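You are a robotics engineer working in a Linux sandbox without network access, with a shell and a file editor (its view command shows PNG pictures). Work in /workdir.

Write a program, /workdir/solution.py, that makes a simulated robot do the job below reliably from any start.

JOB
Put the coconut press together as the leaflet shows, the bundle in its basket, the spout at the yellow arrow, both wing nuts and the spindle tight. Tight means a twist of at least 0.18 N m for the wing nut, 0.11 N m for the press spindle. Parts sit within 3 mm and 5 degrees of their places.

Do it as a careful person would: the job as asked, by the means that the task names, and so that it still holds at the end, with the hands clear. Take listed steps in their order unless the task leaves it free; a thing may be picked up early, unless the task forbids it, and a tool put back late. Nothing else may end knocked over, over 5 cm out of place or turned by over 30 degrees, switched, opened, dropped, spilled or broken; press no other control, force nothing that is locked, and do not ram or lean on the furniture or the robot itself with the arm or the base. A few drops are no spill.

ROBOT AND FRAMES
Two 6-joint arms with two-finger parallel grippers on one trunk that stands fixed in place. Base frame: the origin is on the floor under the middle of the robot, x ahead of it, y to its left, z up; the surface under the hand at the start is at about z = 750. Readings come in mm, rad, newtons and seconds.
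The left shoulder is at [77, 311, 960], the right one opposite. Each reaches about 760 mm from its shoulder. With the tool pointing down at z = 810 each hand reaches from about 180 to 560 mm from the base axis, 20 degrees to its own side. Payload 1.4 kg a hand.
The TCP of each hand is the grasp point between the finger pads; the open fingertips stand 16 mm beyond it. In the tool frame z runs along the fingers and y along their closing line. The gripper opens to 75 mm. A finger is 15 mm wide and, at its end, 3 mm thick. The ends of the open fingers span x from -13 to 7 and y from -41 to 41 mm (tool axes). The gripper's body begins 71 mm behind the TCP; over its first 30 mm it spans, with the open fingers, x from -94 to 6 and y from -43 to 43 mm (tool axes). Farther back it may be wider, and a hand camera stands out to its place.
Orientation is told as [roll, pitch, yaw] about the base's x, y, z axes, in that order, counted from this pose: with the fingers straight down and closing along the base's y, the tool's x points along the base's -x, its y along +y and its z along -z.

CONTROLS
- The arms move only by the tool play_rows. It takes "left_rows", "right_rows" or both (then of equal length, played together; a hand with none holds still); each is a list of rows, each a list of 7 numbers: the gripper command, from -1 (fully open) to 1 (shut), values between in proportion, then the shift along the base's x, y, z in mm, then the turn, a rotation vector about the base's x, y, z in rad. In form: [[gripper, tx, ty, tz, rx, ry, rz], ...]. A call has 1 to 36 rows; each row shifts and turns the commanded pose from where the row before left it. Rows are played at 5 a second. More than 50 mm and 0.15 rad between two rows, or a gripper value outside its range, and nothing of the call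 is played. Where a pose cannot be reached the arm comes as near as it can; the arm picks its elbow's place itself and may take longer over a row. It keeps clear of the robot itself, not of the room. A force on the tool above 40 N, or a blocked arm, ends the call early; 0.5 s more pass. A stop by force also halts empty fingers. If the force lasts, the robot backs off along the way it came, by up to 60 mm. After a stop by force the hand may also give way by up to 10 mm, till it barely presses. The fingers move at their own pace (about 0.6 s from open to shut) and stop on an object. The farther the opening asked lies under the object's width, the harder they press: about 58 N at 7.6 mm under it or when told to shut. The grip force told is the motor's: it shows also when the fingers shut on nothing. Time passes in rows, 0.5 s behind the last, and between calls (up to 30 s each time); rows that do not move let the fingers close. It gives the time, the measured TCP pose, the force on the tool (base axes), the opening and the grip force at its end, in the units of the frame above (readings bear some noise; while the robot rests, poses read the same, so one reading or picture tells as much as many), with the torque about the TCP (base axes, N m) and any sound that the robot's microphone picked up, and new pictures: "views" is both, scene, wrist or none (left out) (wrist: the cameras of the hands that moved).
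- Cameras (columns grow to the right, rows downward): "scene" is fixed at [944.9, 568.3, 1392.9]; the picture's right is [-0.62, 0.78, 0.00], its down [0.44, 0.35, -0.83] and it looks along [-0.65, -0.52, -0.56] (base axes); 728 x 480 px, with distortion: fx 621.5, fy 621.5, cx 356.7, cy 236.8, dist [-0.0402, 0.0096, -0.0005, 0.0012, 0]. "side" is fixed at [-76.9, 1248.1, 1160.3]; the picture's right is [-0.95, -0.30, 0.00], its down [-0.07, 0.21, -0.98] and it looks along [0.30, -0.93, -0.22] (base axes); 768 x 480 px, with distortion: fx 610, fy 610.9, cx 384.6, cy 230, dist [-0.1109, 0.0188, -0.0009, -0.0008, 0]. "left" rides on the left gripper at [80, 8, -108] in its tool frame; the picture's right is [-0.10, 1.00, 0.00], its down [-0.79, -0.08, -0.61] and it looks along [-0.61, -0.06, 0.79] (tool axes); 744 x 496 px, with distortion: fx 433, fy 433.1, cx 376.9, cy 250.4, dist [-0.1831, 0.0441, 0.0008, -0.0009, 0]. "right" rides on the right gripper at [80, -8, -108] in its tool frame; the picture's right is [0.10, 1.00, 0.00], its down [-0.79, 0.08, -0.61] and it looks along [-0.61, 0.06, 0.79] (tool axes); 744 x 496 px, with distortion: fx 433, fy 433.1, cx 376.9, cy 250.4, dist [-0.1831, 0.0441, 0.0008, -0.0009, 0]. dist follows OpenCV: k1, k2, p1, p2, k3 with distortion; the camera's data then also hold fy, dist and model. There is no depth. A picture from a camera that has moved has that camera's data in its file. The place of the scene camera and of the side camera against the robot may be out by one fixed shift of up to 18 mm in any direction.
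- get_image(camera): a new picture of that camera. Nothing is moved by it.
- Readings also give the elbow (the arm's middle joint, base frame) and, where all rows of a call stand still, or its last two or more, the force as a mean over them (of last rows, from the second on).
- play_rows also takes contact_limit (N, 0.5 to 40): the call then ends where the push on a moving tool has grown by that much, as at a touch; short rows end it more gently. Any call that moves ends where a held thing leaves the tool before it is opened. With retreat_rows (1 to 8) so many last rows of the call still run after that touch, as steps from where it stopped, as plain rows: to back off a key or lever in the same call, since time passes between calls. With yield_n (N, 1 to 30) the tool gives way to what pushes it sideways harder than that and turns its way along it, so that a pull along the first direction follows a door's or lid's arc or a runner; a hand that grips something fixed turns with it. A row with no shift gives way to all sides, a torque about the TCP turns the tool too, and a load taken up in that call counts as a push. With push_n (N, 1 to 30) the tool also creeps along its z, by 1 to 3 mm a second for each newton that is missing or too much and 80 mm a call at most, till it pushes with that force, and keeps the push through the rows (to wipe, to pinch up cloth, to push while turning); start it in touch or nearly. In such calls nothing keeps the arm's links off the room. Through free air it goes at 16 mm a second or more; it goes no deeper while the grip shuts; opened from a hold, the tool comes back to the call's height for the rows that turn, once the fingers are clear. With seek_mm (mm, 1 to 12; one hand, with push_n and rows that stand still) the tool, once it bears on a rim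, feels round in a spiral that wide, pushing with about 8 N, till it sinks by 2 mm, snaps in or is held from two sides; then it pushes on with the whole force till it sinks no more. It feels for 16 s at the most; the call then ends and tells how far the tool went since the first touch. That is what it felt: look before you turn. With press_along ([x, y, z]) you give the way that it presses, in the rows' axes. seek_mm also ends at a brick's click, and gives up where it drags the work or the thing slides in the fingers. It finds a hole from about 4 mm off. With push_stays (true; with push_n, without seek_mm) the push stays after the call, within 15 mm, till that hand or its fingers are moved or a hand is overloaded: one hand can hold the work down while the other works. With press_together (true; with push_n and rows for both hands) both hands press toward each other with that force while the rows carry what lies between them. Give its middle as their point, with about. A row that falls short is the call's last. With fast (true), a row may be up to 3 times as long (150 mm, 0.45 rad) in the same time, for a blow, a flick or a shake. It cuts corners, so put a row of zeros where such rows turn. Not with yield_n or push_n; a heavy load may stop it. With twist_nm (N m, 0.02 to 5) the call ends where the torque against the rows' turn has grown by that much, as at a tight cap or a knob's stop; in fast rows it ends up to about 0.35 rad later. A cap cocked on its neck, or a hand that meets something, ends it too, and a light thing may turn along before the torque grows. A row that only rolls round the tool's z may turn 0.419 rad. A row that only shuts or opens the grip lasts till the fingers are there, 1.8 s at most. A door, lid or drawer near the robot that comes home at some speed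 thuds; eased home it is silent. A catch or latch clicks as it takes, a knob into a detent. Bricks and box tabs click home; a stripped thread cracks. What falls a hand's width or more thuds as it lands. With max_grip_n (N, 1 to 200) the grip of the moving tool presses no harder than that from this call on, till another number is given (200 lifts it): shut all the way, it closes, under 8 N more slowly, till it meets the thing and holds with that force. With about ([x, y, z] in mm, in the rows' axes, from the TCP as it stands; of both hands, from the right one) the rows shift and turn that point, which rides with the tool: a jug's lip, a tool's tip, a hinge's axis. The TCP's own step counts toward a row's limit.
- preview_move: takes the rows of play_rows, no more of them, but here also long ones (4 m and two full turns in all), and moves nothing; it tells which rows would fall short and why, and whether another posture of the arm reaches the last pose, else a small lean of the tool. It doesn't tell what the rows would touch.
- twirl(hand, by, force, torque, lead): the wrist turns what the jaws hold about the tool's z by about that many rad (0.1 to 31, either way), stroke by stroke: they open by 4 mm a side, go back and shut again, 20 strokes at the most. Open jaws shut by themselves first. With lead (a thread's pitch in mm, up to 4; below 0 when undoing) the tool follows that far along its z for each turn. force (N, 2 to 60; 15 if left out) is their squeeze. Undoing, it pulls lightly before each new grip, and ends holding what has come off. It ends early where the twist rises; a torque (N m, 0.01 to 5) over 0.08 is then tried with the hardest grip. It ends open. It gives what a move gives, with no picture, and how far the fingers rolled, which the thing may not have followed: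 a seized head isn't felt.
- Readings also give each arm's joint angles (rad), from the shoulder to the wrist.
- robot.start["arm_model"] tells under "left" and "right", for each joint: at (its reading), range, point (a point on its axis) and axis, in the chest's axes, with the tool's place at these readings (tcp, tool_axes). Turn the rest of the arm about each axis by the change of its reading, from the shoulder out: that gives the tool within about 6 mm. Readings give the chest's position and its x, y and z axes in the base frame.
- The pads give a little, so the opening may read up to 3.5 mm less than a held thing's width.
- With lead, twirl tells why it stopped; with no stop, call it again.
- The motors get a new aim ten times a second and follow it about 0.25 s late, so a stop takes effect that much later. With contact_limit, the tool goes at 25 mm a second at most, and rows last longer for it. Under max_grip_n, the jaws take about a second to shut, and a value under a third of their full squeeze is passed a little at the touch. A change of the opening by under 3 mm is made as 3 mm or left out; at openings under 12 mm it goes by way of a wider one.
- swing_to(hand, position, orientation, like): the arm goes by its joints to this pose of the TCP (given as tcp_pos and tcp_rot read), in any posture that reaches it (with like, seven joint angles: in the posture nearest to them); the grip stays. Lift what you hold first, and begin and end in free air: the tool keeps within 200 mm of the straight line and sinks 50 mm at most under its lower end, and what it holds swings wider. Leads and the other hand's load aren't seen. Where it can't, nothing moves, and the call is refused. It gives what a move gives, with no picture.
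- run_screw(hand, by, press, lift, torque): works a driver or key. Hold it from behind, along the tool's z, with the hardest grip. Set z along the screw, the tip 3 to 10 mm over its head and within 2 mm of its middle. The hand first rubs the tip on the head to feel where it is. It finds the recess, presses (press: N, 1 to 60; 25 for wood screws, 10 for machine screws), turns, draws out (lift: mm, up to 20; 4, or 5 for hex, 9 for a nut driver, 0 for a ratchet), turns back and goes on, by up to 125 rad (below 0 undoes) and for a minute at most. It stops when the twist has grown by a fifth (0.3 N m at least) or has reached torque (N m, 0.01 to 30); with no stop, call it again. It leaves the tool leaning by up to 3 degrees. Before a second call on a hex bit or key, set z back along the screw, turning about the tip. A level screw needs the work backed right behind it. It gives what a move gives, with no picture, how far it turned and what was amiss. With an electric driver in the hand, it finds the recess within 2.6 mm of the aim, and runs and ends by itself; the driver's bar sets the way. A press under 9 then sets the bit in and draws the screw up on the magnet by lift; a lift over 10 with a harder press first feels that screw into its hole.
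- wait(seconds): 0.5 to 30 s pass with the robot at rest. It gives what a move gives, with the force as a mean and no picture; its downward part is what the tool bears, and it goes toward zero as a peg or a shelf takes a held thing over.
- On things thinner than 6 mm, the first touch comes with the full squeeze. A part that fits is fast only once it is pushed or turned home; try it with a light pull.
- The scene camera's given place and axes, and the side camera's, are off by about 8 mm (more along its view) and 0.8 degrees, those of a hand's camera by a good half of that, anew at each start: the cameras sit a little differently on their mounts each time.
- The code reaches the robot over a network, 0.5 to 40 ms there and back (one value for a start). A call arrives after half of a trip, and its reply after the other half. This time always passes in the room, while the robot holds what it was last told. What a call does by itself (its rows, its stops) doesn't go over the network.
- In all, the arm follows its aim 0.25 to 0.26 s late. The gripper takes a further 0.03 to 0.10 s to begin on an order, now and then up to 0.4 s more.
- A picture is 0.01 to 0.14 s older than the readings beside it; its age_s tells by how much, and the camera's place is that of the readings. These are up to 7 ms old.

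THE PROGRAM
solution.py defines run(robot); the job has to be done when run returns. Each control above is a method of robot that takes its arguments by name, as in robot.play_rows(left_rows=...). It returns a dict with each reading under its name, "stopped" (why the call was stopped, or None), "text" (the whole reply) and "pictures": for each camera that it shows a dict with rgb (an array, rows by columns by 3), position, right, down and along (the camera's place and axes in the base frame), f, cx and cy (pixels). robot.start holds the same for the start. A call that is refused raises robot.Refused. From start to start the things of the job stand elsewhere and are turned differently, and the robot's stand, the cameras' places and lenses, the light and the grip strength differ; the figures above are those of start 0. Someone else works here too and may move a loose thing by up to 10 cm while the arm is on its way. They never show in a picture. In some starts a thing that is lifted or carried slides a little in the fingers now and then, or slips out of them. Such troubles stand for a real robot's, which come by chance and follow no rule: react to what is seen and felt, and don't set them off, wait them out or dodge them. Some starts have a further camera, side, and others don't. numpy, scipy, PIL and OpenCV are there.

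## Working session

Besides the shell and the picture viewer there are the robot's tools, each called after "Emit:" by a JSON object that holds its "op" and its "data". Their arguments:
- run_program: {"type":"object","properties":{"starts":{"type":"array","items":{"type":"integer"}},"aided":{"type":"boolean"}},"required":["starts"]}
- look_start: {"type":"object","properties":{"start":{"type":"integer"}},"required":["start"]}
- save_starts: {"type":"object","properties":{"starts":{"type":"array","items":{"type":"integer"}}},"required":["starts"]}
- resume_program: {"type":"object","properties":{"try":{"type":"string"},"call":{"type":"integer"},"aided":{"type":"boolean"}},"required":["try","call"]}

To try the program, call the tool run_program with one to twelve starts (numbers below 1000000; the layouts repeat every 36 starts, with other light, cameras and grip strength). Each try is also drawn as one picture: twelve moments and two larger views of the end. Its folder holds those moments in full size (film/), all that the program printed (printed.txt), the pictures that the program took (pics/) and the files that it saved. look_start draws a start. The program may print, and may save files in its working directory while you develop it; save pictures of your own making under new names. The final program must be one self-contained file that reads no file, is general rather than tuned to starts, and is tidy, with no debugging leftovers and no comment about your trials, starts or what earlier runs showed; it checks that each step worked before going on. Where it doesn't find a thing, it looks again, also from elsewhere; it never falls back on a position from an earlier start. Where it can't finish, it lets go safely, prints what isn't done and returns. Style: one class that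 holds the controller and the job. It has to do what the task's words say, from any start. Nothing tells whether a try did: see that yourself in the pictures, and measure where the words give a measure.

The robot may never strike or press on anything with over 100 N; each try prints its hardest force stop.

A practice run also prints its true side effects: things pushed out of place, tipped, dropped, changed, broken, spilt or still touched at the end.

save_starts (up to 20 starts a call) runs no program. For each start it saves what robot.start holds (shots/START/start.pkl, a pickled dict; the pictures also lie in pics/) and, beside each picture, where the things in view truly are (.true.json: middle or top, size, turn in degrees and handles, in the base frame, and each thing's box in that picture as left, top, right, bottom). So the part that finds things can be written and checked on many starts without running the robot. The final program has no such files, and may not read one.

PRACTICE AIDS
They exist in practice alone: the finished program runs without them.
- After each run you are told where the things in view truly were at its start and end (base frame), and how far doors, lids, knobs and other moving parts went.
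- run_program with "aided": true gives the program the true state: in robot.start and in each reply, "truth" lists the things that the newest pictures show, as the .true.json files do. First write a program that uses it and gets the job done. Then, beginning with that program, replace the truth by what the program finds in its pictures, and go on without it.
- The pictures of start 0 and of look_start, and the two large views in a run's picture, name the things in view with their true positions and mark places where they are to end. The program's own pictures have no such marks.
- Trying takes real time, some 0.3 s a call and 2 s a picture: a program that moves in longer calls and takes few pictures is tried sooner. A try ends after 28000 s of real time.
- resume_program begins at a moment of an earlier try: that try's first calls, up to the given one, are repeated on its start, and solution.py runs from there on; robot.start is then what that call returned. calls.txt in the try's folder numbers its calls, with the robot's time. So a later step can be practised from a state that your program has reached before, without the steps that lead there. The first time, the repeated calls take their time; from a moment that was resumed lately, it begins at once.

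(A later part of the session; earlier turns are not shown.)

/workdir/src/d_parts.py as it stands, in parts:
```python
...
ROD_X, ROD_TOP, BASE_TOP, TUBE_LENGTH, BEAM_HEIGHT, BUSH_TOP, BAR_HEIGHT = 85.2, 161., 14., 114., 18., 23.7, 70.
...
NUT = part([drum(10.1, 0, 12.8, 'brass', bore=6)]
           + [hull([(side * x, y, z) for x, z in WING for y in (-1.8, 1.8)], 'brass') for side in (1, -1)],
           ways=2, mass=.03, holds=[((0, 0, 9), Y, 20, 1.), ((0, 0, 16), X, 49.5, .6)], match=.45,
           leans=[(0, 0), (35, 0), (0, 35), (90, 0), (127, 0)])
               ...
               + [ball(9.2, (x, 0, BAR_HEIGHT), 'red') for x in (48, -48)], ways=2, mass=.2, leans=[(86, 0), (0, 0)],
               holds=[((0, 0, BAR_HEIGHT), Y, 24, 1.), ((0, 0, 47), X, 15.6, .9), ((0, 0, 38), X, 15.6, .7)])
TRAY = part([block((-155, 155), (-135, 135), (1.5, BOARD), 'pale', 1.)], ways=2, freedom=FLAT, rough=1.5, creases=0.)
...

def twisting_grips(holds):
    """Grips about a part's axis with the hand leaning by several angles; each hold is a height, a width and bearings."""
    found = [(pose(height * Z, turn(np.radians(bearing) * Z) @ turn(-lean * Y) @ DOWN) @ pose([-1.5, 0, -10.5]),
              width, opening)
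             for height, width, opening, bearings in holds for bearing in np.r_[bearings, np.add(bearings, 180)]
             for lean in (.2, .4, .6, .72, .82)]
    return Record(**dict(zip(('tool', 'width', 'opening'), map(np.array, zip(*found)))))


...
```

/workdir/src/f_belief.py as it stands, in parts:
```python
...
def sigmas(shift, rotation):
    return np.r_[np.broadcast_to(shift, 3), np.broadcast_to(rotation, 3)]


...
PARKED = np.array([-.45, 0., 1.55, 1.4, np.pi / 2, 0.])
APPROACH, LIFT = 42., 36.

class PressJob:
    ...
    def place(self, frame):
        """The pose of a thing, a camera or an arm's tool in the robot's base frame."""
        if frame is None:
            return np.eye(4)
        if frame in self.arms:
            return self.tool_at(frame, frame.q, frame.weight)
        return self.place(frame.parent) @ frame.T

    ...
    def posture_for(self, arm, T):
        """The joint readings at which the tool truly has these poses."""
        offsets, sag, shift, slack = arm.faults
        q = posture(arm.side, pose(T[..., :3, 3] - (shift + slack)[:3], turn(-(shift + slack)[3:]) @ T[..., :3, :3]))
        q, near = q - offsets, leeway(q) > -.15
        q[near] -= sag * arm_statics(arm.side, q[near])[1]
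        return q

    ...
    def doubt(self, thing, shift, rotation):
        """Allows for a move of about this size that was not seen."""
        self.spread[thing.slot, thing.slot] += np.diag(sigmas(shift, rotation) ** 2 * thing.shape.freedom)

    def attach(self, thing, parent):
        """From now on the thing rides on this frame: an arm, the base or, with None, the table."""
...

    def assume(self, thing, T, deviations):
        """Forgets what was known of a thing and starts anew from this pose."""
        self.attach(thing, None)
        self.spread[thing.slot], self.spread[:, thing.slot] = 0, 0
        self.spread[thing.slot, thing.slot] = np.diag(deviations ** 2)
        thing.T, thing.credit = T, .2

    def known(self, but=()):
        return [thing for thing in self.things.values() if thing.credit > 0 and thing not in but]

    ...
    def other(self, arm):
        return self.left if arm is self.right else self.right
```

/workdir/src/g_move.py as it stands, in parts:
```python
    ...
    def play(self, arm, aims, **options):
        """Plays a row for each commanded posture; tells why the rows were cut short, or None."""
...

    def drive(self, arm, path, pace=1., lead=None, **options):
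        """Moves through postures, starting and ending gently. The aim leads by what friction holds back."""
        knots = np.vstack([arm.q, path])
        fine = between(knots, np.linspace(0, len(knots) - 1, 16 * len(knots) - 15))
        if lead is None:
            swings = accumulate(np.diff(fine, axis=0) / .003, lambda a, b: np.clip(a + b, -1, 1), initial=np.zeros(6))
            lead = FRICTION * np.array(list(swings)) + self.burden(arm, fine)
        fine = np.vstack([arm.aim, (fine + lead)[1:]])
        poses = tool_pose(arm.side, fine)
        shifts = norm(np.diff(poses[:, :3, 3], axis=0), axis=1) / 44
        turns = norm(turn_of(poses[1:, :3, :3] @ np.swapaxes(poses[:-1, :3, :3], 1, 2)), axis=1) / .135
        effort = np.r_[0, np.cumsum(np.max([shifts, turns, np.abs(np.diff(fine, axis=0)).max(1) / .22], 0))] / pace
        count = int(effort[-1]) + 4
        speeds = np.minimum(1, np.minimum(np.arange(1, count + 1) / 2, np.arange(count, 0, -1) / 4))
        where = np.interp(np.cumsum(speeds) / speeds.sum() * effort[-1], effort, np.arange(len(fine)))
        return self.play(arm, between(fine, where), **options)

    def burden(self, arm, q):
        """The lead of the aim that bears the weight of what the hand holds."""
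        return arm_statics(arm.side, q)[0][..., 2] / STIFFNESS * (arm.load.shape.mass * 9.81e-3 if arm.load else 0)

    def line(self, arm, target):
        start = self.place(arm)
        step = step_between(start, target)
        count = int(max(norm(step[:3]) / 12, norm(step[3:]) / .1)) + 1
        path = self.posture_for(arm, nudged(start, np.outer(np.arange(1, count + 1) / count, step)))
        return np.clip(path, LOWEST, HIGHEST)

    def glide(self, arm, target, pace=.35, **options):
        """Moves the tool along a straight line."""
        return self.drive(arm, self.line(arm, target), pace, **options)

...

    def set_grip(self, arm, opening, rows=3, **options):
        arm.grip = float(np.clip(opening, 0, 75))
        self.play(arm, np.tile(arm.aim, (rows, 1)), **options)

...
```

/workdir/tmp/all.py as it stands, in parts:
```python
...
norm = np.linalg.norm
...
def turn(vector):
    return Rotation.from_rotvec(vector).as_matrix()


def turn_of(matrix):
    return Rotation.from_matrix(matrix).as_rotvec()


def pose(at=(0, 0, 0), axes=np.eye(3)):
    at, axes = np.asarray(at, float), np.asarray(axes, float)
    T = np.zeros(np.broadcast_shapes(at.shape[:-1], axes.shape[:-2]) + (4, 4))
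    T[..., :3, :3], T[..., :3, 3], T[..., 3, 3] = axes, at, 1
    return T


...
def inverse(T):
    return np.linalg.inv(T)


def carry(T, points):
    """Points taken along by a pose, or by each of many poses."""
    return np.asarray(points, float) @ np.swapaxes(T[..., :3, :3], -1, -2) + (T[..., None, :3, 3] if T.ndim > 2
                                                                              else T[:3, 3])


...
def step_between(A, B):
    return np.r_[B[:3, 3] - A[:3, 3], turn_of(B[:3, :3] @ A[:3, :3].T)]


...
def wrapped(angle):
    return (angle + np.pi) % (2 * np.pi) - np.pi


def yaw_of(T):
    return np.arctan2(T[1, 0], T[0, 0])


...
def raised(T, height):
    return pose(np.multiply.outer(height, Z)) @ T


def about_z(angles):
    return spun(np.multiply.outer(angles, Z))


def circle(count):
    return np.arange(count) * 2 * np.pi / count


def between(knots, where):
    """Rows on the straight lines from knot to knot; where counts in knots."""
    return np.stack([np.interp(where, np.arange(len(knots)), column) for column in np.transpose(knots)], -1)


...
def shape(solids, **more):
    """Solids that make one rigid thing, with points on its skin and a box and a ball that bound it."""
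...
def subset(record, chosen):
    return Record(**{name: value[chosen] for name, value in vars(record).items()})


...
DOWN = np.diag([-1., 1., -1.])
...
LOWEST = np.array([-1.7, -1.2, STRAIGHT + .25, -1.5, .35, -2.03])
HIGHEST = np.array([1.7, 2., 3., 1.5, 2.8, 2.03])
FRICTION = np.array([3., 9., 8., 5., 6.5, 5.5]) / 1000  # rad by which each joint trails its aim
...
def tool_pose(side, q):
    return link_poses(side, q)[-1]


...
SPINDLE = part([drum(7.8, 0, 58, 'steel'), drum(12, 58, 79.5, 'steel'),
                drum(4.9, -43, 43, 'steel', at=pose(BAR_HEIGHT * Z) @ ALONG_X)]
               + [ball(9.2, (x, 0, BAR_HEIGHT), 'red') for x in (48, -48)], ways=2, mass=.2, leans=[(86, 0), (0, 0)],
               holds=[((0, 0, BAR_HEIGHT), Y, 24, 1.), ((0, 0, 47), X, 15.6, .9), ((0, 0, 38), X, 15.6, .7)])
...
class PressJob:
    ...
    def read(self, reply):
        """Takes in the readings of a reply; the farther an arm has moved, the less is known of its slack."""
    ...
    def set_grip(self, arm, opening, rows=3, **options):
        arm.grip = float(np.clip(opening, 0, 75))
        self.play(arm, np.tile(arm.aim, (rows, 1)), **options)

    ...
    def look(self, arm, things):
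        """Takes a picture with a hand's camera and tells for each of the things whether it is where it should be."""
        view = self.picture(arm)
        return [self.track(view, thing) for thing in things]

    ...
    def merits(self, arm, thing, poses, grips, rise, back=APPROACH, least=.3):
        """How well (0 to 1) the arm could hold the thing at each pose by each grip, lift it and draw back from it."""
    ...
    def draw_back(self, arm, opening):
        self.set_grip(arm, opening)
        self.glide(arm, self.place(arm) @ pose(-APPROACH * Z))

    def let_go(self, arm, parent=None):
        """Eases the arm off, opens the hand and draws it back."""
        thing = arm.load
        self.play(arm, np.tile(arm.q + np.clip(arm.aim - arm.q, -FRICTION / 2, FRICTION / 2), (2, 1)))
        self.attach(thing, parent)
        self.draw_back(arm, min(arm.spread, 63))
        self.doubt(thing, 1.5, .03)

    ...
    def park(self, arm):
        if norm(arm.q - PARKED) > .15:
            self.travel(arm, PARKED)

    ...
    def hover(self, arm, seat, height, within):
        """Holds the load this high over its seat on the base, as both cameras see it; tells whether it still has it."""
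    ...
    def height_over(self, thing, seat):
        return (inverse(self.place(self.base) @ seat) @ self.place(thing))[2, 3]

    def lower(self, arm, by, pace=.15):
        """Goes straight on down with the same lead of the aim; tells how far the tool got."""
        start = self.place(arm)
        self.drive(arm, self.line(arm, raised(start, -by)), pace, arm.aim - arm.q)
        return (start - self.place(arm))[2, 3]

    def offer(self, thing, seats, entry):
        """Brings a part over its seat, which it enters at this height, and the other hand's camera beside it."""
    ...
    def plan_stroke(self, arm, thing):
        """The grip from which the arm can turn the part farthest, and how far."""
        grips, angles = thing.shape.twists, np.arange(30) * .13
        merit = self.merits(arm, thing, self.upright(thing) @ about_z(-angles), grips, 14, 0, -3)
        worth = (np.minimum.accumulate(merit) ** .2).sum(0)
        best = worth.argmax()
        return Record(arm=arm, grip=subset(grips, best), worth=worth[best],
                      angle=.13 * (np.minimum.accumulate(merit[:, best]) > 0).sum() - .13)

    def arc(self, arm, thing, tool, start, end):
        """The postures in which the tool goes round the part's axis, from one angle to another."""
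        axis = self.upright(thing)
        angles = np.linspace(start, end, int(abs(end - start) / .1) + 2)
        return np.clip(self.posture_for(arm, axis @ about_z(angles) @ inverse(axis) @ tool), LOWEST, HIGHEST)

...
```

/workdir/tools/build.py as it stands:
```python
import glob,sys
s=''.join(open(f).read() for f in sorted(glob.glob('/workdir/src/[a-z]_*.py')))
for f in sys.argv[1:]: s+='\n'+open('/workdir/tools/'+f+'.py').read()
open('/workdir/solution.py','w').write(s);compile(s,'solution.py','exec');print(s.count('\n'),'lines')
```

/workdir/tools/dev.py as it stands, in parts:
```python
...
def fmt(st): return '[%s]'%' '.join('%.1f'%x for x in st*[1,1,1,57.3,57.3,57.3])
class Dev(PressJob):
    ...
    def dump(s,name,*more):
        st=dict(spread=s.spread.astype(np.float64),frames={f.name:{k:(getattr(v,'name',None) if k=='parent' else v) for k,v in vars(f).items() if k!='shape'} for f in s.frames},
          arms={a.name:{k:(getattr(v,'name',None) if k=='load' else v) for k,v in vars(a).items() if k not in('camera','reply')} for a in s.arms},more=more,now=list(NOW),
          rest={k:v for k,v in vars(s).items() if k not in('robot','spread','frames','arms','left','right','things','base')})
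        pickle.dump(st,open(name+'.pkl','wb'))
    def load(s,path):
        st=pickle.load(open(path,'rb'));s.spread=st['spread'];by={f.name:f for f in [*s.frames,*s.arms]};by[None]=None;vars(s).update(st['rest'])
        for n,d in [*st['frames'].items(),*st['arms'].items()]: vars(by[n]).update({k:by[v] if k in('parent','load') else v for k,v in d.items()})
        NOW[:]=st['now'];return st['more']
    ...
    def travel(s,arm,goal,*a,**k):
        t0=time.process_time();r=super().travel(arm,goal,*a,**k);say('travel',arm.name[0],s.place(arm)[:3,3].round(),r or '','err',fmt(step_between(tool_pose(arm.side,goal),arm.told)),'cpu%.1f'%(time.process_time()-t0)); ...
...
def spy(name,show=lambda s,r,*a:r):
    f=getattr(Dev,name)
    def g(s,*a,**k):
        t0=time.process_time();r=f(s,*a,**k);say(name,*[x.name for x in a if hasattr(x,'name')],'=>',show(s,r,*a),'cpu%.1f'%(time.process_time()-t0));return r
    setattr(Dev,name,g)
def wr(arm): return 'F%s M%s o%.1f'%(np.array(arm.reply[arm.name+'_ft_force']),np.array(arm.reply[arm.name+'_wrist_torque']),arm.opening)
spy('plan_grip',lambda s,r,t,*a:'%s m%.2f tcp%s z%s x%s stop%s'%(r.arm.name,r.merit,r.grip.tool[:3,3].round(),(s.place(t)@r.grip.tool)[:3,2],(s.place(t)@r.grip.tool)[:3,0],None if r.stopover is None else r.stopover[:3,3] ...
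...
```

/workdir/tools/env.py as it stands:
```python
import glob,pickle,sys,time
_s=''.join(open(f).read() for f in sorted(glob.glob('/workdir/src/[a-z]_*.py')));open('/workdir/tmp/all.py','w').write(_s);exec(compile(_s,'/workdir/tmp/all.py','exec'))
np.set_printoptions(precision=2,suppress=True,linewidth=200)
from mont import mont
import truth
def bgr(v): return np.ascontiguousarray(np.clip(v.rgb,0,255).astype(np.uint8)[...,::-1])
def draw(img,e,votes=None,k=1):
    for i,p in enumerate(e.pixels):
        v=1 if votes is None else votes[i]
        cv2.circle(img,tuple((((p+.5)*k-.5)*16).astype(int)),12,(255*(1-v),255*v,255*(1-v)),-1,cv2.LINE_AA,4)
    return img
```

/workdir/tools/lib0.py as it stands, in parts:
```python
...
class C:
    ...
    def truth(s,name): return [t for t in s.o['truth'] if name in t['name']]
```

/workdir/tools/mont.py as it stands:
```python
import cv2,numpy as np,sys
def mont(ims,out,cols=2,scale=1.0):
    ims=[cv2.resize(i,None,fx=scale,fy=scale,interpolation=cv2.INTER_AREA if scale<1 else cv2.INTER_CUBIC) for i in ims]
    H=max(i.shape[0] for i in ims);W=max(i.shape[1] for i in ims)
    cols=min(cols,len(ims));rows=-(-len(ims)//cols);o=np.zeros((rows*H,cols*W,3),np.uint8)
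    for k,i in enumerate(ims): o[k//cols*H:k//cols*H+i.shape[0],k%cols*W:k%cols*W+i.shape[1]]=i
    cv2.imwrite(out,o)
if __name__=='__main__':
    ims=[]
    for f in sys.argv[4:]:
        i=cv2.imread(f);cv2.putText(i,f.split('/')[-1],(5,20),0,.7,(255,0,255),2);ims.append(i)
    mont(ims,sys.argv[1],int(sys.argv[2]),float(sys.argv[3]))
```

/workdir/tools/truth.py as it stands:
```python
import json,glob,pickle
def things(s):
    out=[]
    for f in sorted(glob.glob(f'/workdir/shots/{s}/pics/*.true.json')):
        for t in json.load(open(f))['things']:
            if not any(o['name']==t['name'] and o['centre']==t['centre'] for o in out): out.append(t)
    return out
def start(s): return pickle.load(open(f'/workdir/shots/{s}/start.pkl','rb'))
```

```bash
cd /workdir && cat > tools/t.py <<'E'
from env import *
for s in range(36):
    th=truth.things(s);g=lambda n:sorted([t for t in th if t['name']==n],key=lambda t:-t['centre'][1])
    tb=g('spacer tube');sp=g('press spindle')
    if len(tb)<2 or not sp: print(s,'missing');continue
    a,b=(np.array(t['centre']) for t in tb[:2]);so=b+(b-a)*95/60;sp=sp[0]
    R=turn(Z*np.radians(sp['yaw']))@turn(X*np.radians(sp['tilt']));T=pose(np.array(sp['centre'])-R@SPINDLE.middle,R)
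    near=[(t['name'][:9],round(norm(np.array(t['centre'])[:2]-sp['centre'][:2]))) for t in th if t is not sp and 'board' not in t['name'] and norm(np.array(t['centre'])[:2]-sp['centre'][:2])<130]
    print(s,sp['centre'],'yaw',sp['yaw'],'tilt',sp['tilt'],'socket in spindle frame x,z',carry(inverse(T),[*so[:2],767])[[0,2]].round(),'r',round(norm(np.array(sp['centre'][:2])-[60,-300])),near)
E
cd tools && python3 t.py
```

```text
0 [454.0, -357.0, 769.0] yaw 51.0 tilt 86 socket in spindle frame x,z [35. 47.] r 398 [('spacer tu', 119)]
1 [484.0, -303.0, 766.0] yaw -68.0 tilt 78 socket in spindle frame x,z [ 64. 141.] r 424 [('spacer tu', 88), ('spacer tu', 69)]
2 [519.0, -250.0, 769.0] yaw 80.0 tilt 86 socket in spindle frame x,z [-28.  26.] r 462 [('spacer tu', 73)]
3 [432.0, -524.0, 766.0] yaw 119.0 tilt 78 socket in spindle frame x,z [ 25. 131.] r 434 [('wing nut', 115)]
4 [510.0, -440.0, 768.0] yaw -6.0 tilt 86 socket in spindle frame x,z [-25.  37.] r 471 [('spacer tu', 101)]
5 [514.0, -299.0, 769.0] yaw 131.0 tilt 86 socket in spindle frame x,z [ -7. 105.] r 454 []
6 [578.0, -531.0, 767.0] yaw 126.0 tilt 97 socket in spindle frame x,z [64. 16.] r 567 []
7 [582.0, -382.0, 766.0] yaw -117.0 tilt 78 socket in spindle frame x,z [  5. 123.] r 528 []
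8 [596.0, -355.0, 765.0] yaw -92.0 tilt 80 socket in spindle frame x,z [-77.  -2.] r 539 [('cross bea', 91)]
9 [552.0, -437.0, 767.0] yaw 63.0 tilt 97 socket in spindle frame x,z [ -9. -17.] r 511 [('spacer tu', 119)]
10 [591.0, -427.0, 769.0] yaw 71.0 tilt 86 socket in spindle frame x,z [51. 47.] r 546 []
11 [518.0, -420.0, 768.0] yaw -7.0 tilt 86 socket in spindle frame x,z [-48.  43.] r 473 [('spacer tu', 111)]
12 [411.0, -385.0, 769.0] yaw -91.0 tilt 86 socket in spindle frame x,z [58. 34.] r 361 [('spacer tu', 98), ('spacer tu', 38)]
13 [525.0, -383.0, 766.0] yaw -155.0 tilt 78 socket in spindle frame x,z [ 35. 124.] r 472 []
14 [517.0, -373.0, 768.0] yaw -14.0 tilt 86 socket in spindle frame x,z [-57.  30.] r 463 [('wing nut', 121)]
15 [554.0, -290.0, 768.0] yaw 9.0 tilt 98 socket in spindle frame x,z [-12. -17.] r 494 []
16 [202.0, -578.0, 799.0] yaw -43.0 tilt 0 socket in spindle frame x,z [4. 8.] r 312 [('spacer tu', 95), ('cross bea', 87), ('wing nut', 73)]
17 [529.0, -213.0, 767.0] yaw -85.0 tilt 81 socket in spindle frame x,z [ 42. 106.] r 477 [('spacer tu', 119), ('spacer tu', 74)]
18 [501.0, -395.0, 769.0] yaw 72.0 tilt 86 socket in spindle frame x,z [39. 98.] r 451 [('wing nut', 95)]
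19 [451.0, -390.0, 769.0] yaw -19.0 tilt 86 socket in spindle frame x,z [107.  51.] r 401 [('spacer tu', 125), ('cross bea', 108), ('wing nut', 97)]
20 [597.0, -263.0, 761.0] yaw -176.0 tilt 86 socket in spindle frame x,z [86.  6.] r 538 [('spacer tu', 96)]
21 [599.0, -345.0, 769.0] yaw -7.0 tilt 86 socket in spindle frame x,z [-46.  45.] r 541 [('spacer tu', 105)]
22 [650.0, -467.0, 764.0] yaw -130.0 tilt 80 socket in spindle frame x,z [86. 83.] r 613 [('spacer tu', 108)]
23 [559.0, -360.0, 769.0] yaw 68.0 tilt 86 socket in spindle frame x,z [28. 35.] r 503 [('spacer tu', 123)]
24 [479.0, -505.0, 769.0] yaw 87.0 tilt 86 socket in spindle frame x,z [51.  1.] r 466 [('cross bea', 103)]
25 [496.0, -285.0, 768.0] yaw 91.0 tilt 86 socket in spindle frame x,z [-55.  -4.] r 436 [('spacer tu', 109), ('spacer tu', 59)]
26 [508.0, -384.0, 767.0] yaw -123.0 tilt 82 socket in spindle frame x,z [-36.  94.] r 456 []
27 [523.0, -346.0, 769.0] yaw -4.0 tilt 86 socket in spindle frame x,z [-50.  23.] r 465 []
28 [542.0, -274.0, 768.0] yaw 107.0 tilt 99 socket in spindle frame x,z [-24. -21.] r 483 [('spacer tu', 125), ('spacer tu', 75), ('wing nut', 120)]
29 [539.0, -300.0, 769.0] yaw 53.0 tilt 86 socket in spindle frame x,z [-31.  50.] r 479 [('spacer tu', 124), ('spacer tu', 64), ('cross bea', 107)]
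30 [540.0, -315.0, 765.0] yaw -57.0 tilt 80 socket in spindle frame x,z [ 47. 179.] r 480 [('spacer tu', 98), ('spacer tu', 93)]
31 [615.0, -477.0, 769.0] yaw 8.0 tilt 86 socket in spindle frame x,z [-27.  17.] r 583 [('spacer tu', 123)]
32 [535.0, -346.0, 769.0] yaw -166.0 tilt 86 socket in spindle frame x,z [-32.  46.] r 477 [('spacer tu', 113), ('cross bea', 108)]
33 [620.0, -359.0, 767.0] yaw -95.0 tilt 81 socket in spindle frame x,z [ 93. 101.] r 563 [('spacer tu', 86), ('spacer tu', 60)]
34 [477.0, -239.0, 769.0] yaw 6.0 tilt 86 socket in spindle frame x,z [ 42. 144.] r 421 [('spacer tu', 65), ('spacer tu', 43)]
35 [559.0, -330.0, 767.0] yaw -30.0 tilt 82 socket in spindle frame x,z [-31. 126.] r 500 [('spacer tu', 111), ('spacer tu', 71)]
```

View /workdir/runs/020_start0/v0450.jpg

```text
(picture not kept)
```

```bash
cd /workdir && python3 - <<'E'
s=open('/workdir/src/d_parts.py').read()
old="holds=[((0, 0, BAR_HEIGHT), Y, 24, 1.), ((0, 0, 47), X, 15.6, .9), ((0, 0, 38), X, 15.6, .7)])"
new="""holds=[((0, 0, BAR_HEIGHT), Y, 24, 1.)] + [((x, 0, BAR_HEIGHT), Z, 9.8, .6) for x in (25, -25)]
               + [((0, 0, z), X, 15.6, worth) for z, worth in ((47, .9), (38, .7), (25, .4), (12, .3))])"""
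assert old in s
open('/workdir/src/d_parts.py','w').write(s.replace(old,new))
E
cat > tools/e9.py <<'E'
def main(j):
    j.load('/workdir/runs/018_start0/cp_k12.pkl')
    arm=j.right
    j.set_grip(arm,62,max_grip_n=200);j.draw_back(arm,62)
    t=j.things['spindle'];seats=pose([0,0,142])@about_z(circle(24))
    j.dump('cp_spindle')
    arm,seat=j.offer(t,seats,11)
    j.hover(arm,seat,15,.7);j.dump('cp_hover')
    for k in range(3): j.lower(arm,7,.1)
    for v in j.arms: j.look(v,[j.base,t])
    j.dump('cp_on')
    j.let_go(arm,j.base)
    for v in j.arms: j.look(v,[j.base,t])
    j.dump('cp_free')
E
python3 tools/build.py dev aid e9
```

```text
1415 lines
```

Emit:
{"op": "resume_program", "data": {"try": "018_start0", "call": 428, "aided": true}}

```text
start 0: the program ran to its end; ended at 966 s after 86 calls; force stops 0; side effects: none; picture: runs/021_start0/film.png
truly, at the start (base frame, mm): press base middle [390.0, 26.0, 830.0], turned 18.0 degrees; spouted drip pan middle [469.0, 241.0, 770.0], turned -70.0 degrees; punched press basket middle [294.0, 282.0, 795.0], turned 101.0 degrees; grated coconut bundle middle [225.0, 395.0, 784.0], turned -132.0 degrees; pressing plate middle [405.0, 471.0, 783.0], turned 98.0 degrees; spacer tube middle [461.0, -179.0, 815.0], turned -83.0 degrees; spacer tube middle [469.0, -239.0, 815.0], turned -83.0 degrees; cross beam middle [527.0, -202.0, 770.0], turned -79.0 degrees; wing nut middle [269.0, -248.0, 770.0], turned -149.0 degrees; wing nut middle [280.0, -373.0, 770.0], turned 165.0 degrees; press spindle middle [454.0, -357.0, 769.0], turned 51.0 degrees; coconut press parts board middle [384.0, 326.0, 754.0], turned -86.0 degrees; coconut press parts board middle [383.0, -275.0,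 769.0], turned -83.0 degrees
truly, at the end (base frame, mm): press base middle [390.0, 26.0, 830.0], turned 18.0 degrees; spouted drip pan middle [394.0, 13.0, 777.0], turned 18.0 degrees; punched press basket middle [390.0, 26.0, 806.0], turned -127.0 degrees; pressing plate middle [389.0, 26.0, 851.0], turned 138.0 degrees; spacer tube middle [471.0, 53.0, 822.0], turned -100.0 degrees; spacer tube middle [310.0, 0.0, 822.0], turned -132.0 degrees; cross beam middle [391.0, 26.0, 891.0], turned -161.0 degrees; wing nut middle [309.0, -1.0, 909.0], turned 130.0 degrees; wing nut middle [281.0, -373.0, 770.0], turned 165.0 degrees; press spindle middle [391.0, 26.0, 939.0], turned 169.0 degrees; coconut press parts board middle [383.0, -275.0, 769.0], turned -83.0 degrees; coconut press leaflet middle [700.0, 16.0, 883.0], turned -90.0 degrees; coconut press parts board middle [384.0, 326.0, 754.0], turned -86.0 degrees
```

```bash
cd /workdir; ls runs | tail -1; grep -v -E "see . (pan|basket|bundle|plate|.* tube|.* board|beam|socket|.* nut|leaflet|base)|  miss" runs/021_start0/log.txt | cut -c1-230
```

```text
021_start0
 432  846.0 travel l [ 303.  413. 1046.]  err [-0.3 -0.0 0.5 0.0 0.1 -0.2] cpu0.1
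 433  849.2 travel r [ 457. -348.  880.]  err [-0.1 0.3 0.5 -0.2 0.2 0.1] cpu0.1
 434  849.2  see r spindle True m0.61 w214 [0.3 -0.2 -2.3 -0.8 -1.2 -0.2] -> [ 423.4 -333.4  764.5] y50.3 l85.3
 434  849.2 plan_grip spindle => right m0.16 tcp[-26.  11.  70.] z[ 0.15  0.05 -0.99] x[-0.62 -0.77 -0.14] stop[ 440.06 -204.93  765.65] cpu1.7
 435  853.7 travel r [ 453. -398.  824.]  err [-1.4 0.5 0.4 0.2 0.1 -0.2] cpu0.0
 436  853.7  see r spindle True m0.74 w218 [0.1 0.6 1.4 1.0 0.6 0.1] -> [ 423.4 -332.8  766.1] y50.4 l86.5
 438  855.8  see r spindle True m0.72 w205 [0.5 1.2 0.0 -0.3 -0.1 0.2] -> [ 423.8 -331.8  766.2] y50.6 l86.3
 442  861.2  see r spindle True m0.69 w154 [1.3 -1.3 1.4 1.0 0.7 -0.1] -> [ 423.2 -333.3  801.9] y50.5 l88.0
 442  861.2 take right spindle => (True, 'F[ 0.4  0.5 -3. ] M[-0.02 -0.01  0.  ] o9.1', '[1.0 0.1 0.6 -1.3 -0.3 0.3]', array([  0., -26., -10.,  -4.,  -0.,  -2.])) cpu0.4
 443  865.0 travel r [ 403. -271.  818.]  err [-2.7 -1.4 -0.7 0.1 0.6 0.1] cpu0.1
 444  865.0  see r spindle True m0.71 w154 [0.3 -0.1 -0.3 -0.1 0.0 -0.1] -> [ 437.5 -206.4  799.6] y-8.3 l85.6
 449  871.4  see r spindle True m0.73 w214 [0.8 0.5 -0.4 0.4 3.5 0.1] -> [ 438.6 -205.5  764.8] y-8.5 l85.8
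 450  874.4 travel r [ 438. -260.  877.]  err [0.7 0.3 1.5 0.1 -0.1 -0.3] cpu0.1
 451  874.4  see r spindle True m0.51 w209 [-1.7 -1.3 -0.4 0.3 0.6 -0.2] -> [ 437.2 -206.7  764.6] y-8.7 l86.2
 451  874.4 plan_grip spindle => right m0.16 tcp[-26.  11.  70.] z[ 0.12 -0.08 -0.99] x[-0.98  0.14 -0.13] stop[ 460.89 -199.62  765.65] cpu1.8
 452  879.3 travel r [ 397. -269.  822.]  err [-0.6 -0.9 -1.0 -0.0 0.2 -0.3] cpu0.0
 453  879.3  see r spindle True m0.74 w213 [1.4 1.1 0.1 -0.6 -0.6 0.2] -> [ 438.4 -205.6  764.8] y-8.4 l85.7
 455  881.4  see r spindle True m0.69 w228 [0.0 -0.6 -0.5 -0.1 0.2 -0.2] -> [ 438.4 -206.2  764.4] y-8.6 l85.6
 458  885.5  see r spindle True m0.74 w152 [0.1 -0.2 0.6 -0.2 -0.1 -0.2] -> [ 436.3 -206.6  799.6] y-8.8 l85.5
 458  885.5 take right spindle => (True, 'F[ 0.6 -0.5 -3.6] M[-0.04  0.01  0.01] o9.1', '[-0.6 0.0 0.5 0.2 -0.0 0.2]', array([  1., -19., -16.,   3.,   2.,   0.])) cpu0.4
 459  887.1 travel r [ 414. -259.  817.]  err [-2.4 -0.5 -0.8 -0.0 0.6 -0.1] cpu0.1
 460  887.1  see r spindle True m0.68 w152 [0.2 0.0 -0.2 0.1 -0.1 0.1] -> [ 458.5 -200.2  800.2] y-16.2 l85.9
 465  893.4  see r spindle True m0.71 w210 [0.5 0.1 -0.4 0.8 3.1 0.1] -> [ 459.  -200.4  764.7] y-16.2 l85.8
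 466  895.5 travel r [ 450. -239.  886.]  err [0.6 0.3 1.8 -0.2 -0.1 -0.2] cpu0.0
 467  895.5  see r spindle True m0.55 w205 [-3.0 -0.1 -0.7 -0.1 0.1 0.1] -> [ 456.2 -200.   764.3] y-16.0 l85.7
 467  895.5 plan_grip spindle => right m0.16 tcp[-0. 11. 47.] z[-0.06  0.05 -1.  ] x[-0.28 -0.96 -0.03] stop[ 304.77 -261.12  765.72] cpu1.8
 468  901.4 travel r [ 446. -246.  819.]  err [-0.5 0.4 -0.9 0.3 0.3 -0.4] cpu0.0
 469  901.4  see r spindle True m0.67 w268 [0.4 1.1 -0.6 -2.1 1.4 0.0] -> [ 456.5 -198.9  763.9] y-16.2 l83.3
 471  903.5  see r spindle True m0.75 w304 [0.1 0.7 1.0 1.8 -0.1 0.1] -> [ 456.6 -198.2  764.7] y-16.0 l85.1
 474  908.7 take right spindle => (False, 'F[ 0.6  0.6 -1.1] M[-0.02 -0.04 -0.04] o36.1', False, array([ -3., -21.,   4.,  -3.,  -3.,  -6.])) cpu0.4
 475  911.5 travel r [ 443. -213.  881.]  err [0.0 0.2 -1.8 -0.1 0.2 -0.2] cpu0.1
 476  911.5  see r spindle True m0.61 w213 [0.7 -1.7 -0.0 -0.2 0.2 -0.2] -> [ 457.3 -200.1  764.7] y-16.3 l84.9
 476  911.5 plan_grip spindle => right m0.20 tcp[-0. 10. 50.] z[-0.08  0.04 -1.  ] x[0.28 0.96 0.01] stopNone cpu0.1
 477  919.1 travel r [ 454. -248.  823.]  err [4.9 -0.1 2.3 -0.1 -1.0 -0.2] cpu0.1
 478  919.1  see r spindle True m0.61 w245 [0.2 -1.3 -0.1 -0.1 -0.3 -0.3] -> [ 457.5 -201.4  764.6] y-16.5 l84.8
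 480  921.2  see r spindle True m0.55 w255 [0.1 1.3 1.4 0.9 -0.5 0.1] -> [ 457.6 -200.3  765.8] y-16.3 l85.7
 483  926.4 take right spindle => (False, 'F[ 0.1  0.1 -1.5] M[-0.03 -0.02  0.02] o35.7', False, array([ -5., -11.,  -9.,   5.,   0.,  -9.])) cpu0.3
 484  928.6 travel r [ 457. -261.  885.]  err [0.2 -0.3 1.7 -0.1 -0.1 -0.0] cpu0.0
 485  928.6  see r spindle True m0.57 w206 [0.7 -1.0 -0.4 0.5 4.3 -0.6] -> [ 458.5 -201.1  765.4] y-17.0 l84.9
 485  928.6 plan_grip spindle => right m0.18 tcp[-0. 10. 50.] z[-0.14  0.06 -0.99] x[0.29 0.96 0.01] stopNone cpu0.1
 486  931.0 travel r [ 452. -251.  820.]  err [-0.4 -0.2 -1.2 -0.2 0.1 -0.4] cpu0.0
 487  931.0  see r spindle True m0.64 w257 [-1.2 1.7 -0.6 -1.1 -4.0 0.9] -> [ 457.3 -199.5  764.8] y-16.1 l84.9
 489  933.1  see r spindle True m0.55 w257 [0.5 0.0 1.2 1.0 -0.6 0.0] -> [ 457.7 -199.5  765.8] y-16.0 l85.9
 492  937.2  see r spindle True m0.65 w199 [1.6 -2.2 4.8 3.5 -4.2 -0.4] -> [ 458.4 -200.9  805.3] y-16.1 l90.5
 492  937.2 take right spindle => (True, 'F[-2.3 -0.3 -3.9] M[ 0.02 -0.07 -0.02] o14.8', '[-5.4 0.4 -1.9 -2.8 4.8 0.0]', array([ -1., -21., -13.,   4.,  -6.,  -2.])) cpu0.4
 494  946.7 travel r [387.  12. 959.]  err [-0.7 -1.7 -5.6 -1.1 2.0 -0.3] cpu0.1
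 495  946.7  see r spindle True m0.67 w202 [-0.0 -0.0 0.2 -0.2 0.0 -0.0] -> [388.1  23.4 915.3] y167.8 l2.6
 496  949.8 travel l [ 283.   77. 1002.]  err [1.1 1.1 1.5 0.2 -0.2 0.2] cpu0.1
 497  949.8  see r spindle True m0.63 w202 [-0.0 -0.4 -0.3 0.0 -0.1 0.3] -> [387.1  22.9 915.9] y168.0 l2.8
 498  949.8  see l spindle True m0.81 w122 [0.8 -0.2 -0.2 0.0 -0.3 0.0] -> [387.2  23.  915.9] y168.0 l2.6
 503  956.5  see r spindle True m0.65 w187 [-0.2 -0.2 -0.2 -0.0 0.2 -0.2] -> [391.1  25.7 906.3] y168.1 l0.3
 504  956.5  see l spindle True m0.81 w125 [0.6 -0.1 -0.4 0.0 -0.1 0.1] -> [391.1  25.7 906.3] y168.1 l0.2
 505  958.4 lower right => 6.0 of 7.0 F[-1.6 -2.7  1.5] M[-0.23  0.12 -0.07] o14.8 rel[0.1 -0.2 150.3 -0.0 0.2 150.1] cpu0.0
 506  959.9 lower right => 0.4 of 7.0 F[-1.7 -3.   2.5] M[-0.02  0.24 -0.06] o14.8 rel[0.7 0.5 150.1 -0.7 -0.9 150.1] cpu0.0
 507  961.4 lower right => 0.7 of 7.0 F[-0.7 -3.9  3.5] M[-0.05  0.41  0.02] o14.8 rel[2.0 1.4 149.7 -1.5 -2.2 150.4] cpu0.0
 508  961.4  see l spindle True m0.77 w116 [-1.0 -1.6 0.7 -1.5 0.8 0.2] -> [390.6  26.6 900.4] y168.9 l0.2
 509  961.4  see r spindle True m0.65 w164 [1.0 -0.1 -0.1 -0.1 -0.2 0.0] -> [391.3  26.4 900.3] y168.9 l0.1
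 513  965.7  see l spindle True m0.80 w119 [-0.7 0.6 -0.3 -0.2 -0.1 0.1] -> [391.5  26.  900.3] y168.9 l0.1
 514  965.7  see r spindle True m0.71 w212 [1.1 3.0 0.1 -0.3 0.4 -0.3] -> [392.4  22.8 899.8] y168.5 l0.2
 514  965.7 cpu 11.026970654
```

```bash
cd /workdir && python3 - <<'E'
s=open('/workdir/src/g_move.py').read()
old=s[s.index("    def drive("):s.index("    def burden")]
new='''    def drive(self, arm, path, pace=1., lead=None, spin=None, **options):
        """Moves through postures, starting and ending gently. The aim leads by what friction holds back.

        pace is the speed as a share of that of plain rows; spin is the same for turning, where that differs."""
        knots, spin = np.vstack([arm.q, path]), spin or pace
        fine = between(knots, np.linspace(0, len(knots) - 1, 16 * len(knots) - 15))
        if lead is None:
            swings = accumulate(np.diff(fine, axis=0) / .003, lambda a, b: np.clip(a + b, -1, 1), initial=np.zeros(6))
            lead = FRICTION * np.array(list(swings)) + self.burden(arm, fine)
        fine = np.vstack([arm.aim, (fine + lead)[1:]])
        poses = tool_pose(arm.side, fine)
        shifts = norm(np.diff(poses[:, :3, 3], axis=0), axis=1) / 44 / pace
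        turns = norm(turn_of(poses[1:, :3, :3] @ np.swapaxes(poses[:-1, :3, :3], 1, 2)), axis=1) / .135 / spin
        effort = np.r_[0, np.cumsum(np.max([shifts, turns, np.abs(np.diff(fine, axis=0)).max(1) / .22 / spin], 0))]
        count = int(effort[-1]) + 4
        speeds = np.minimum(1, np.minimum(np.arange(1, count + 1) / 2, np.arange(count, 0, -1) / 4))
        where = np.interp(np.cumsum(speeds) / speeds.sum() * effort[-1], effort, np.arange(len(fine)))
        return self.play(arm, between(fine, where), fast=spin > 1, **options)

'''
s=s.replace(old,new)
s=s.replace("def set_grip(self, arm, opening, rows=3, **options):","def set_grip(self, arm, opening, rows=1, **options):")
open('/workdir/src/g_move.py','w').write(s)
s=open('/workdir/src/f_belief.py').read()
old=s[s.index("    def assume("):s.index("    def known")]
new='''    def assume(self, thing, T, deviations, parent=None):
        """Forgets what was known of a thing and starts anew from this pose."""
        self.attach(thing, parent)
        self.spread[thing.slot], self.spread[:, thing.slot] = 0, 0
        self.spread[thing.slot, thing.slot] = np.diag(deviations ** 2)
        thing.T, thing.credit = T, max(thing.credit, .2)

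'''
open('/workdir/src/f_belief.py','w').write(s.replace(old,new))
E
cat > src/k_screw.py <<'E'

    # ------------------------------------------------------------ screwing

    def upright(self, thing):
        T = self.place(thing)
        return pose(T[:3, 3]) @ about_z(yaw_of(T))

    def plan_stroke(self, arm, thing, start=0.):
        """The grip from which the arm can turn the part farthest, and how far."""
        grips, angles = thing.shape.twists, np.arange(30) * .13
        merit = self.merits(arm, thing, self.upright(thing) @ about_z(start - angles), grips, STROKE_LIFT, 0, -3)
        merit = np.minimum.accumulate(merit) ** .2
        best = np.argmax(merit.sum(0) * grips.worth)
        return subset(grips, best), .13 * (np.count_nonzero(merit[:, best]) - 1)

    def arc(self, arm, thing, tool, start, end):
        """The postures in which the tool goes round the part's axis, from one angle to another."""
        axis = self.upright(thing)
        angles = np.linspace(start, end, int(abs(end - start) / .1) + 2)
        return np.clip(self.posture_for(arm, axis @ about_z(angles) @ inverse(axis) @ tool), LOWEST, HIGHEST)

    def regrip(self, arm, thing, grip):
        """Takes the open hand back round the part and shuts it there; tells whether it has the part as planned."""
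        now, tool = self.place(arm), self.upright(thing) @ grip.tool
        above = raised(tool, STROKE_LIFT)
        if norm((now - tool)[:3, 3]) > 35:
            self.park(self.other(arm))
            arm.grip = grip.opening
            if self.travel(arm, self.posture_for(arm, above)):
                return False
        else:
            back = self.arc(arm, thing, above, wrapped(yaw_of(now @ inverse(tool)) + 2) - 2, 0)
            self.drive(arm, np.vstack([self.line(arm, raised(now, above[2, 3] - now[2, 3])), back]), .16, spin=2.5)
        self.doubt(thing, [0, 0, .3], [0, 0, .1])
        self.look(arm, [self.base, self.things['beam'], thing])
        self.glide(arm, self.upright(thing) @ grip.tool, .3, spin=1)
        self.set_grip(arm, 0, max_grip_n=200)
        return -4 < arm.opening - grip.width < 3

    def twist(self, arm, thing, angle, spin, **options):
        """Turns the part in the fingers clockwise; tells whether something cut that short."""
        start = self.place(arm)
        cut = self.drive(arm, self.arc(arm, thing, raised(start, -1.5), 0, -angle), spin=spin, **options)
        turned = wrapped(yaw_of(self.place(arm) @ inverse(start)) + 2) - 2
        thing.T = raised(thing.T, turned / (2 * np.pi) * thing.shape.pitch) @ about_z(turned)
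        return cut

    def torque_on(self, arm, thing):
        """The twist (N m) with which the part resists the hand."""
        force, torque = (np.array(arm.reply[arm.name + name]) for name in ('_ft_force', '_wrist_torque'))
        return torque[2] + np.cross((self.place(arm) - self.place(thing))[:3, 3], force)[2] / 1000

    def tighten(self, arm, thing, angle, torque):
        """Turns on in small steps, by this angle at most; tells whether the part came to resist with this torque."""
        path = self.arc(arm, thing, self.place(arm), 0, -angle)
        felt = [0.]
        for q in between(path, np.linspace(0, len(path) - 1, int(angle / .06) + 2))[1:]:
            if self.play(arm, np.tile(q, (2, 1))):
                break
            felt.append(self.torque_on(arm, thing))
            if np.mean(felt[-2:]) > torque:
                break
        self.play(arm, np.linspace(arm.aim, arm.q, 3)[1:])
        return np.mean(felt[-2:]) > torque

    def screw(self, thing, seat, torque):
        """Runs a part down its thread stroke by stroke; tells whether it got tight on its seat."""
        arm = max(self.arms, key=lambda arm: sum(self.plan_stroke(arm, thing, start)[1] for start in circle(8)[:4]))
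        for _ in range(70):
            grip, angle = self.plan_stroke(arm, thing)
            tight = False
            if self.regrip(arm, thing, grip):
                start = self.place(arm)
                far = self.height_over(thing, seat) > 1.2 + .6 * thing.shape.pitch
                if self.twist(arm, thing, angle, 2.2 if far else .9, twist_nm=.25 if far else .14):
                    left = angle + wrapped(yaw_of(self.place(arm) @ inverse(start)) + 2) - 2
                    tight = self.tighten(arm, thing, np.clip(left + .1, .1, .8), torque)
            self.set_grip(arm, grip.opening)
            if tight and self.height_over(thing, seat) < 2.5:
                self.draw_back(arm, grip.opening)
                return True
        return False
E
python3 - <<'E'
s=open('/workdir/src/d_parts.py').read()
s=s[:s.index("def twisting_grips")]+'''def threaded(body, pitch, holds):
    """Adds a thread, and grips about the axis with the hand at several leans.

    Each hold is a height, the width there, the opening that clears it, its worth and the hand's bearings."""
    found = [(pose(height * Z, turn(np.radians(bearing) * Z) @ turn(-lean * Y) @ DOWN) @ pose([-1.5, 0, -10.5]), *more)
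             for height, *more, bearings in holds for bearing in np.r_[bearings, np.add(bearings, 180)]
             for lean in (.2, .4, .6, .72, .82)]
    body.pitch = pitch
    body.twists = Record(**dict(zip(('tool', 'width', 'opening', 'worth'), map(np.array, zip(*found)))))


threaded(NUT, 1.5, [(9.5, 20, 62, 1., [0]), (9.5, 20, 62, .8, [-15, 15]), (16, 49.5, 62, .9, [90]),
                    (16, 49.5, 62, .7, [83, 97])])
threaded(SPINDLE, 3., [(BAR_HEIGHT + 6, 24, 40, 1., np.arange(0, 180, 15))])
'''
open('/workdir/src/d_parts.py','w').write(s)
s=open('/workdir/src/f_belief.py').read()
open('/workdir/src/f_belief.py','w').write(s.replace("APPROACH, LIFT = 42., 36.","APPROACH, LIFT, STROKE_LIFT = 42., 36., 14."))
E
cat >> tools/dev.py <<'E'
spy('set_grip',lambda s,r,arm,o,*a:'%.0f '%o+wr(arm))
spy('regrip',lambda s,r,arm,t,g:(r,'rel yaw %.0f lean %.0f'%(57.3*yaw_of(g.tool),57.3*np.arccos(-g.tool[2,2])),fmt(step_between(s.upright(t)@g.tool,s.place(arm)))))
spy('twist',lambda s,r,arm,t,a,*m:(r and r[:40],'%.0f'%(57.3*a),wr(arm)))
spy('torque_on',lambda s,r,arm,t:'%.2f o%.1f'%(r,arm.opening))
spy('tighten');spy('screw')
E
cat > tools/e9.py <<'E'
def main(j):
    j.load('/workdir/runs/021_start0/cp_free.pkl')
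    t=j.things['spindle'];j.assume(t,pose([0,0,150])@about_z(yaw_of(t.T)),sigmas([.4,.4,.7],[.003,.003,.05]),j.base)
    j.screw(t,pose([0,0,126]),.3)
    j.dump('cp_end')
    for v in j.arms: j.look(v,[j.base,t])
E
python3 tools/build.py dev aid e9
```

```text
1470 lines
```

Emit:
{"op": "resume_program", "data": {"try": "021_start0", "call": 514, "aided": true}}

```text
start 0: the program ran to its end; ended at 1826 s after 766 calls; force stops 0; side effects: none; picture: runs/022_start0/film.png
truly, at the start (base frame, mm): press base middle [390.0, 26.0, 830.0], turned 18.0 degrees; spouted drip pan middle [469.0, 241.0, 770.0], turned -70.0 degrees; punched press basket middle [294.0, 282.0, 795.0], turned 101.0 degrees; grated coconut bundle middle [225.0, 395.0, 784.0], turned -132.0 degrees; pressing plate middle [405.0, 471.0, 783.0], turned 98.0 degrees; spacer tube middle [461.0, -179.0, 815.0], turned -83.0 degrees; spacer tube middle [469.0, -239.0, 815.0], turned -83.0 degrees; cross beam middle [527.0, -202.0, 770.0], turned -79.0 degrees; wing nut middle [269.0, -248.0, 770.0], turned -149.0 degrees; wing nut middle [280.0, -373.0, 770.0], turned 165.0 degrees; press spindle middle [454.0, -357.0, 769.0], turned 51.0 degrees; coconut press parts board middle [384.0, 326.0, 754.0], turned -86.0 degrees; coconut press parts board middle [383.0, -275.0, 769.0], turned -83.0 degrees
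truly, at the end (base frame, mm): press base middle [390.0, 26.0, 830.0], turned 18.0 degrees; spouted drip pan middle [394.0, 13.0, 777.0], turned 18.0 degrees; punched press basket middle [391.0, 26.0, 806.0], turned -127.0 degrees; pressing plate middle [389.0, 26.0, 851.0], turned 137.0 degrees; spacer tube middle [471.0, 53.0, 822.0], turned -102.0 degrees; spacer tube middle [309.0, 0.0, 822.0], turned -133.0 degrees; cross beam middle [391.0, 26.0, 891.0], turned -162.0 degrees; wing nut middle [309.0, -1.0, 909.0], turned 133.0 degrees; wing nut middle [281.0, -373.0, 770.0], turned 165.0 degrees; press spindle middle [391.0, 26.0, 919.0], turned 171.0 degrees; coconut press leaflet middle [700.0, 16.0, 883.0], turned -90.0 degrees; coconut press parts board middle [383.0, -275.0, 769.0], turned -83.0 degrees; coconut press parts board middle [384.0, 326.0, 754.0], turned -86.0 degrees
```

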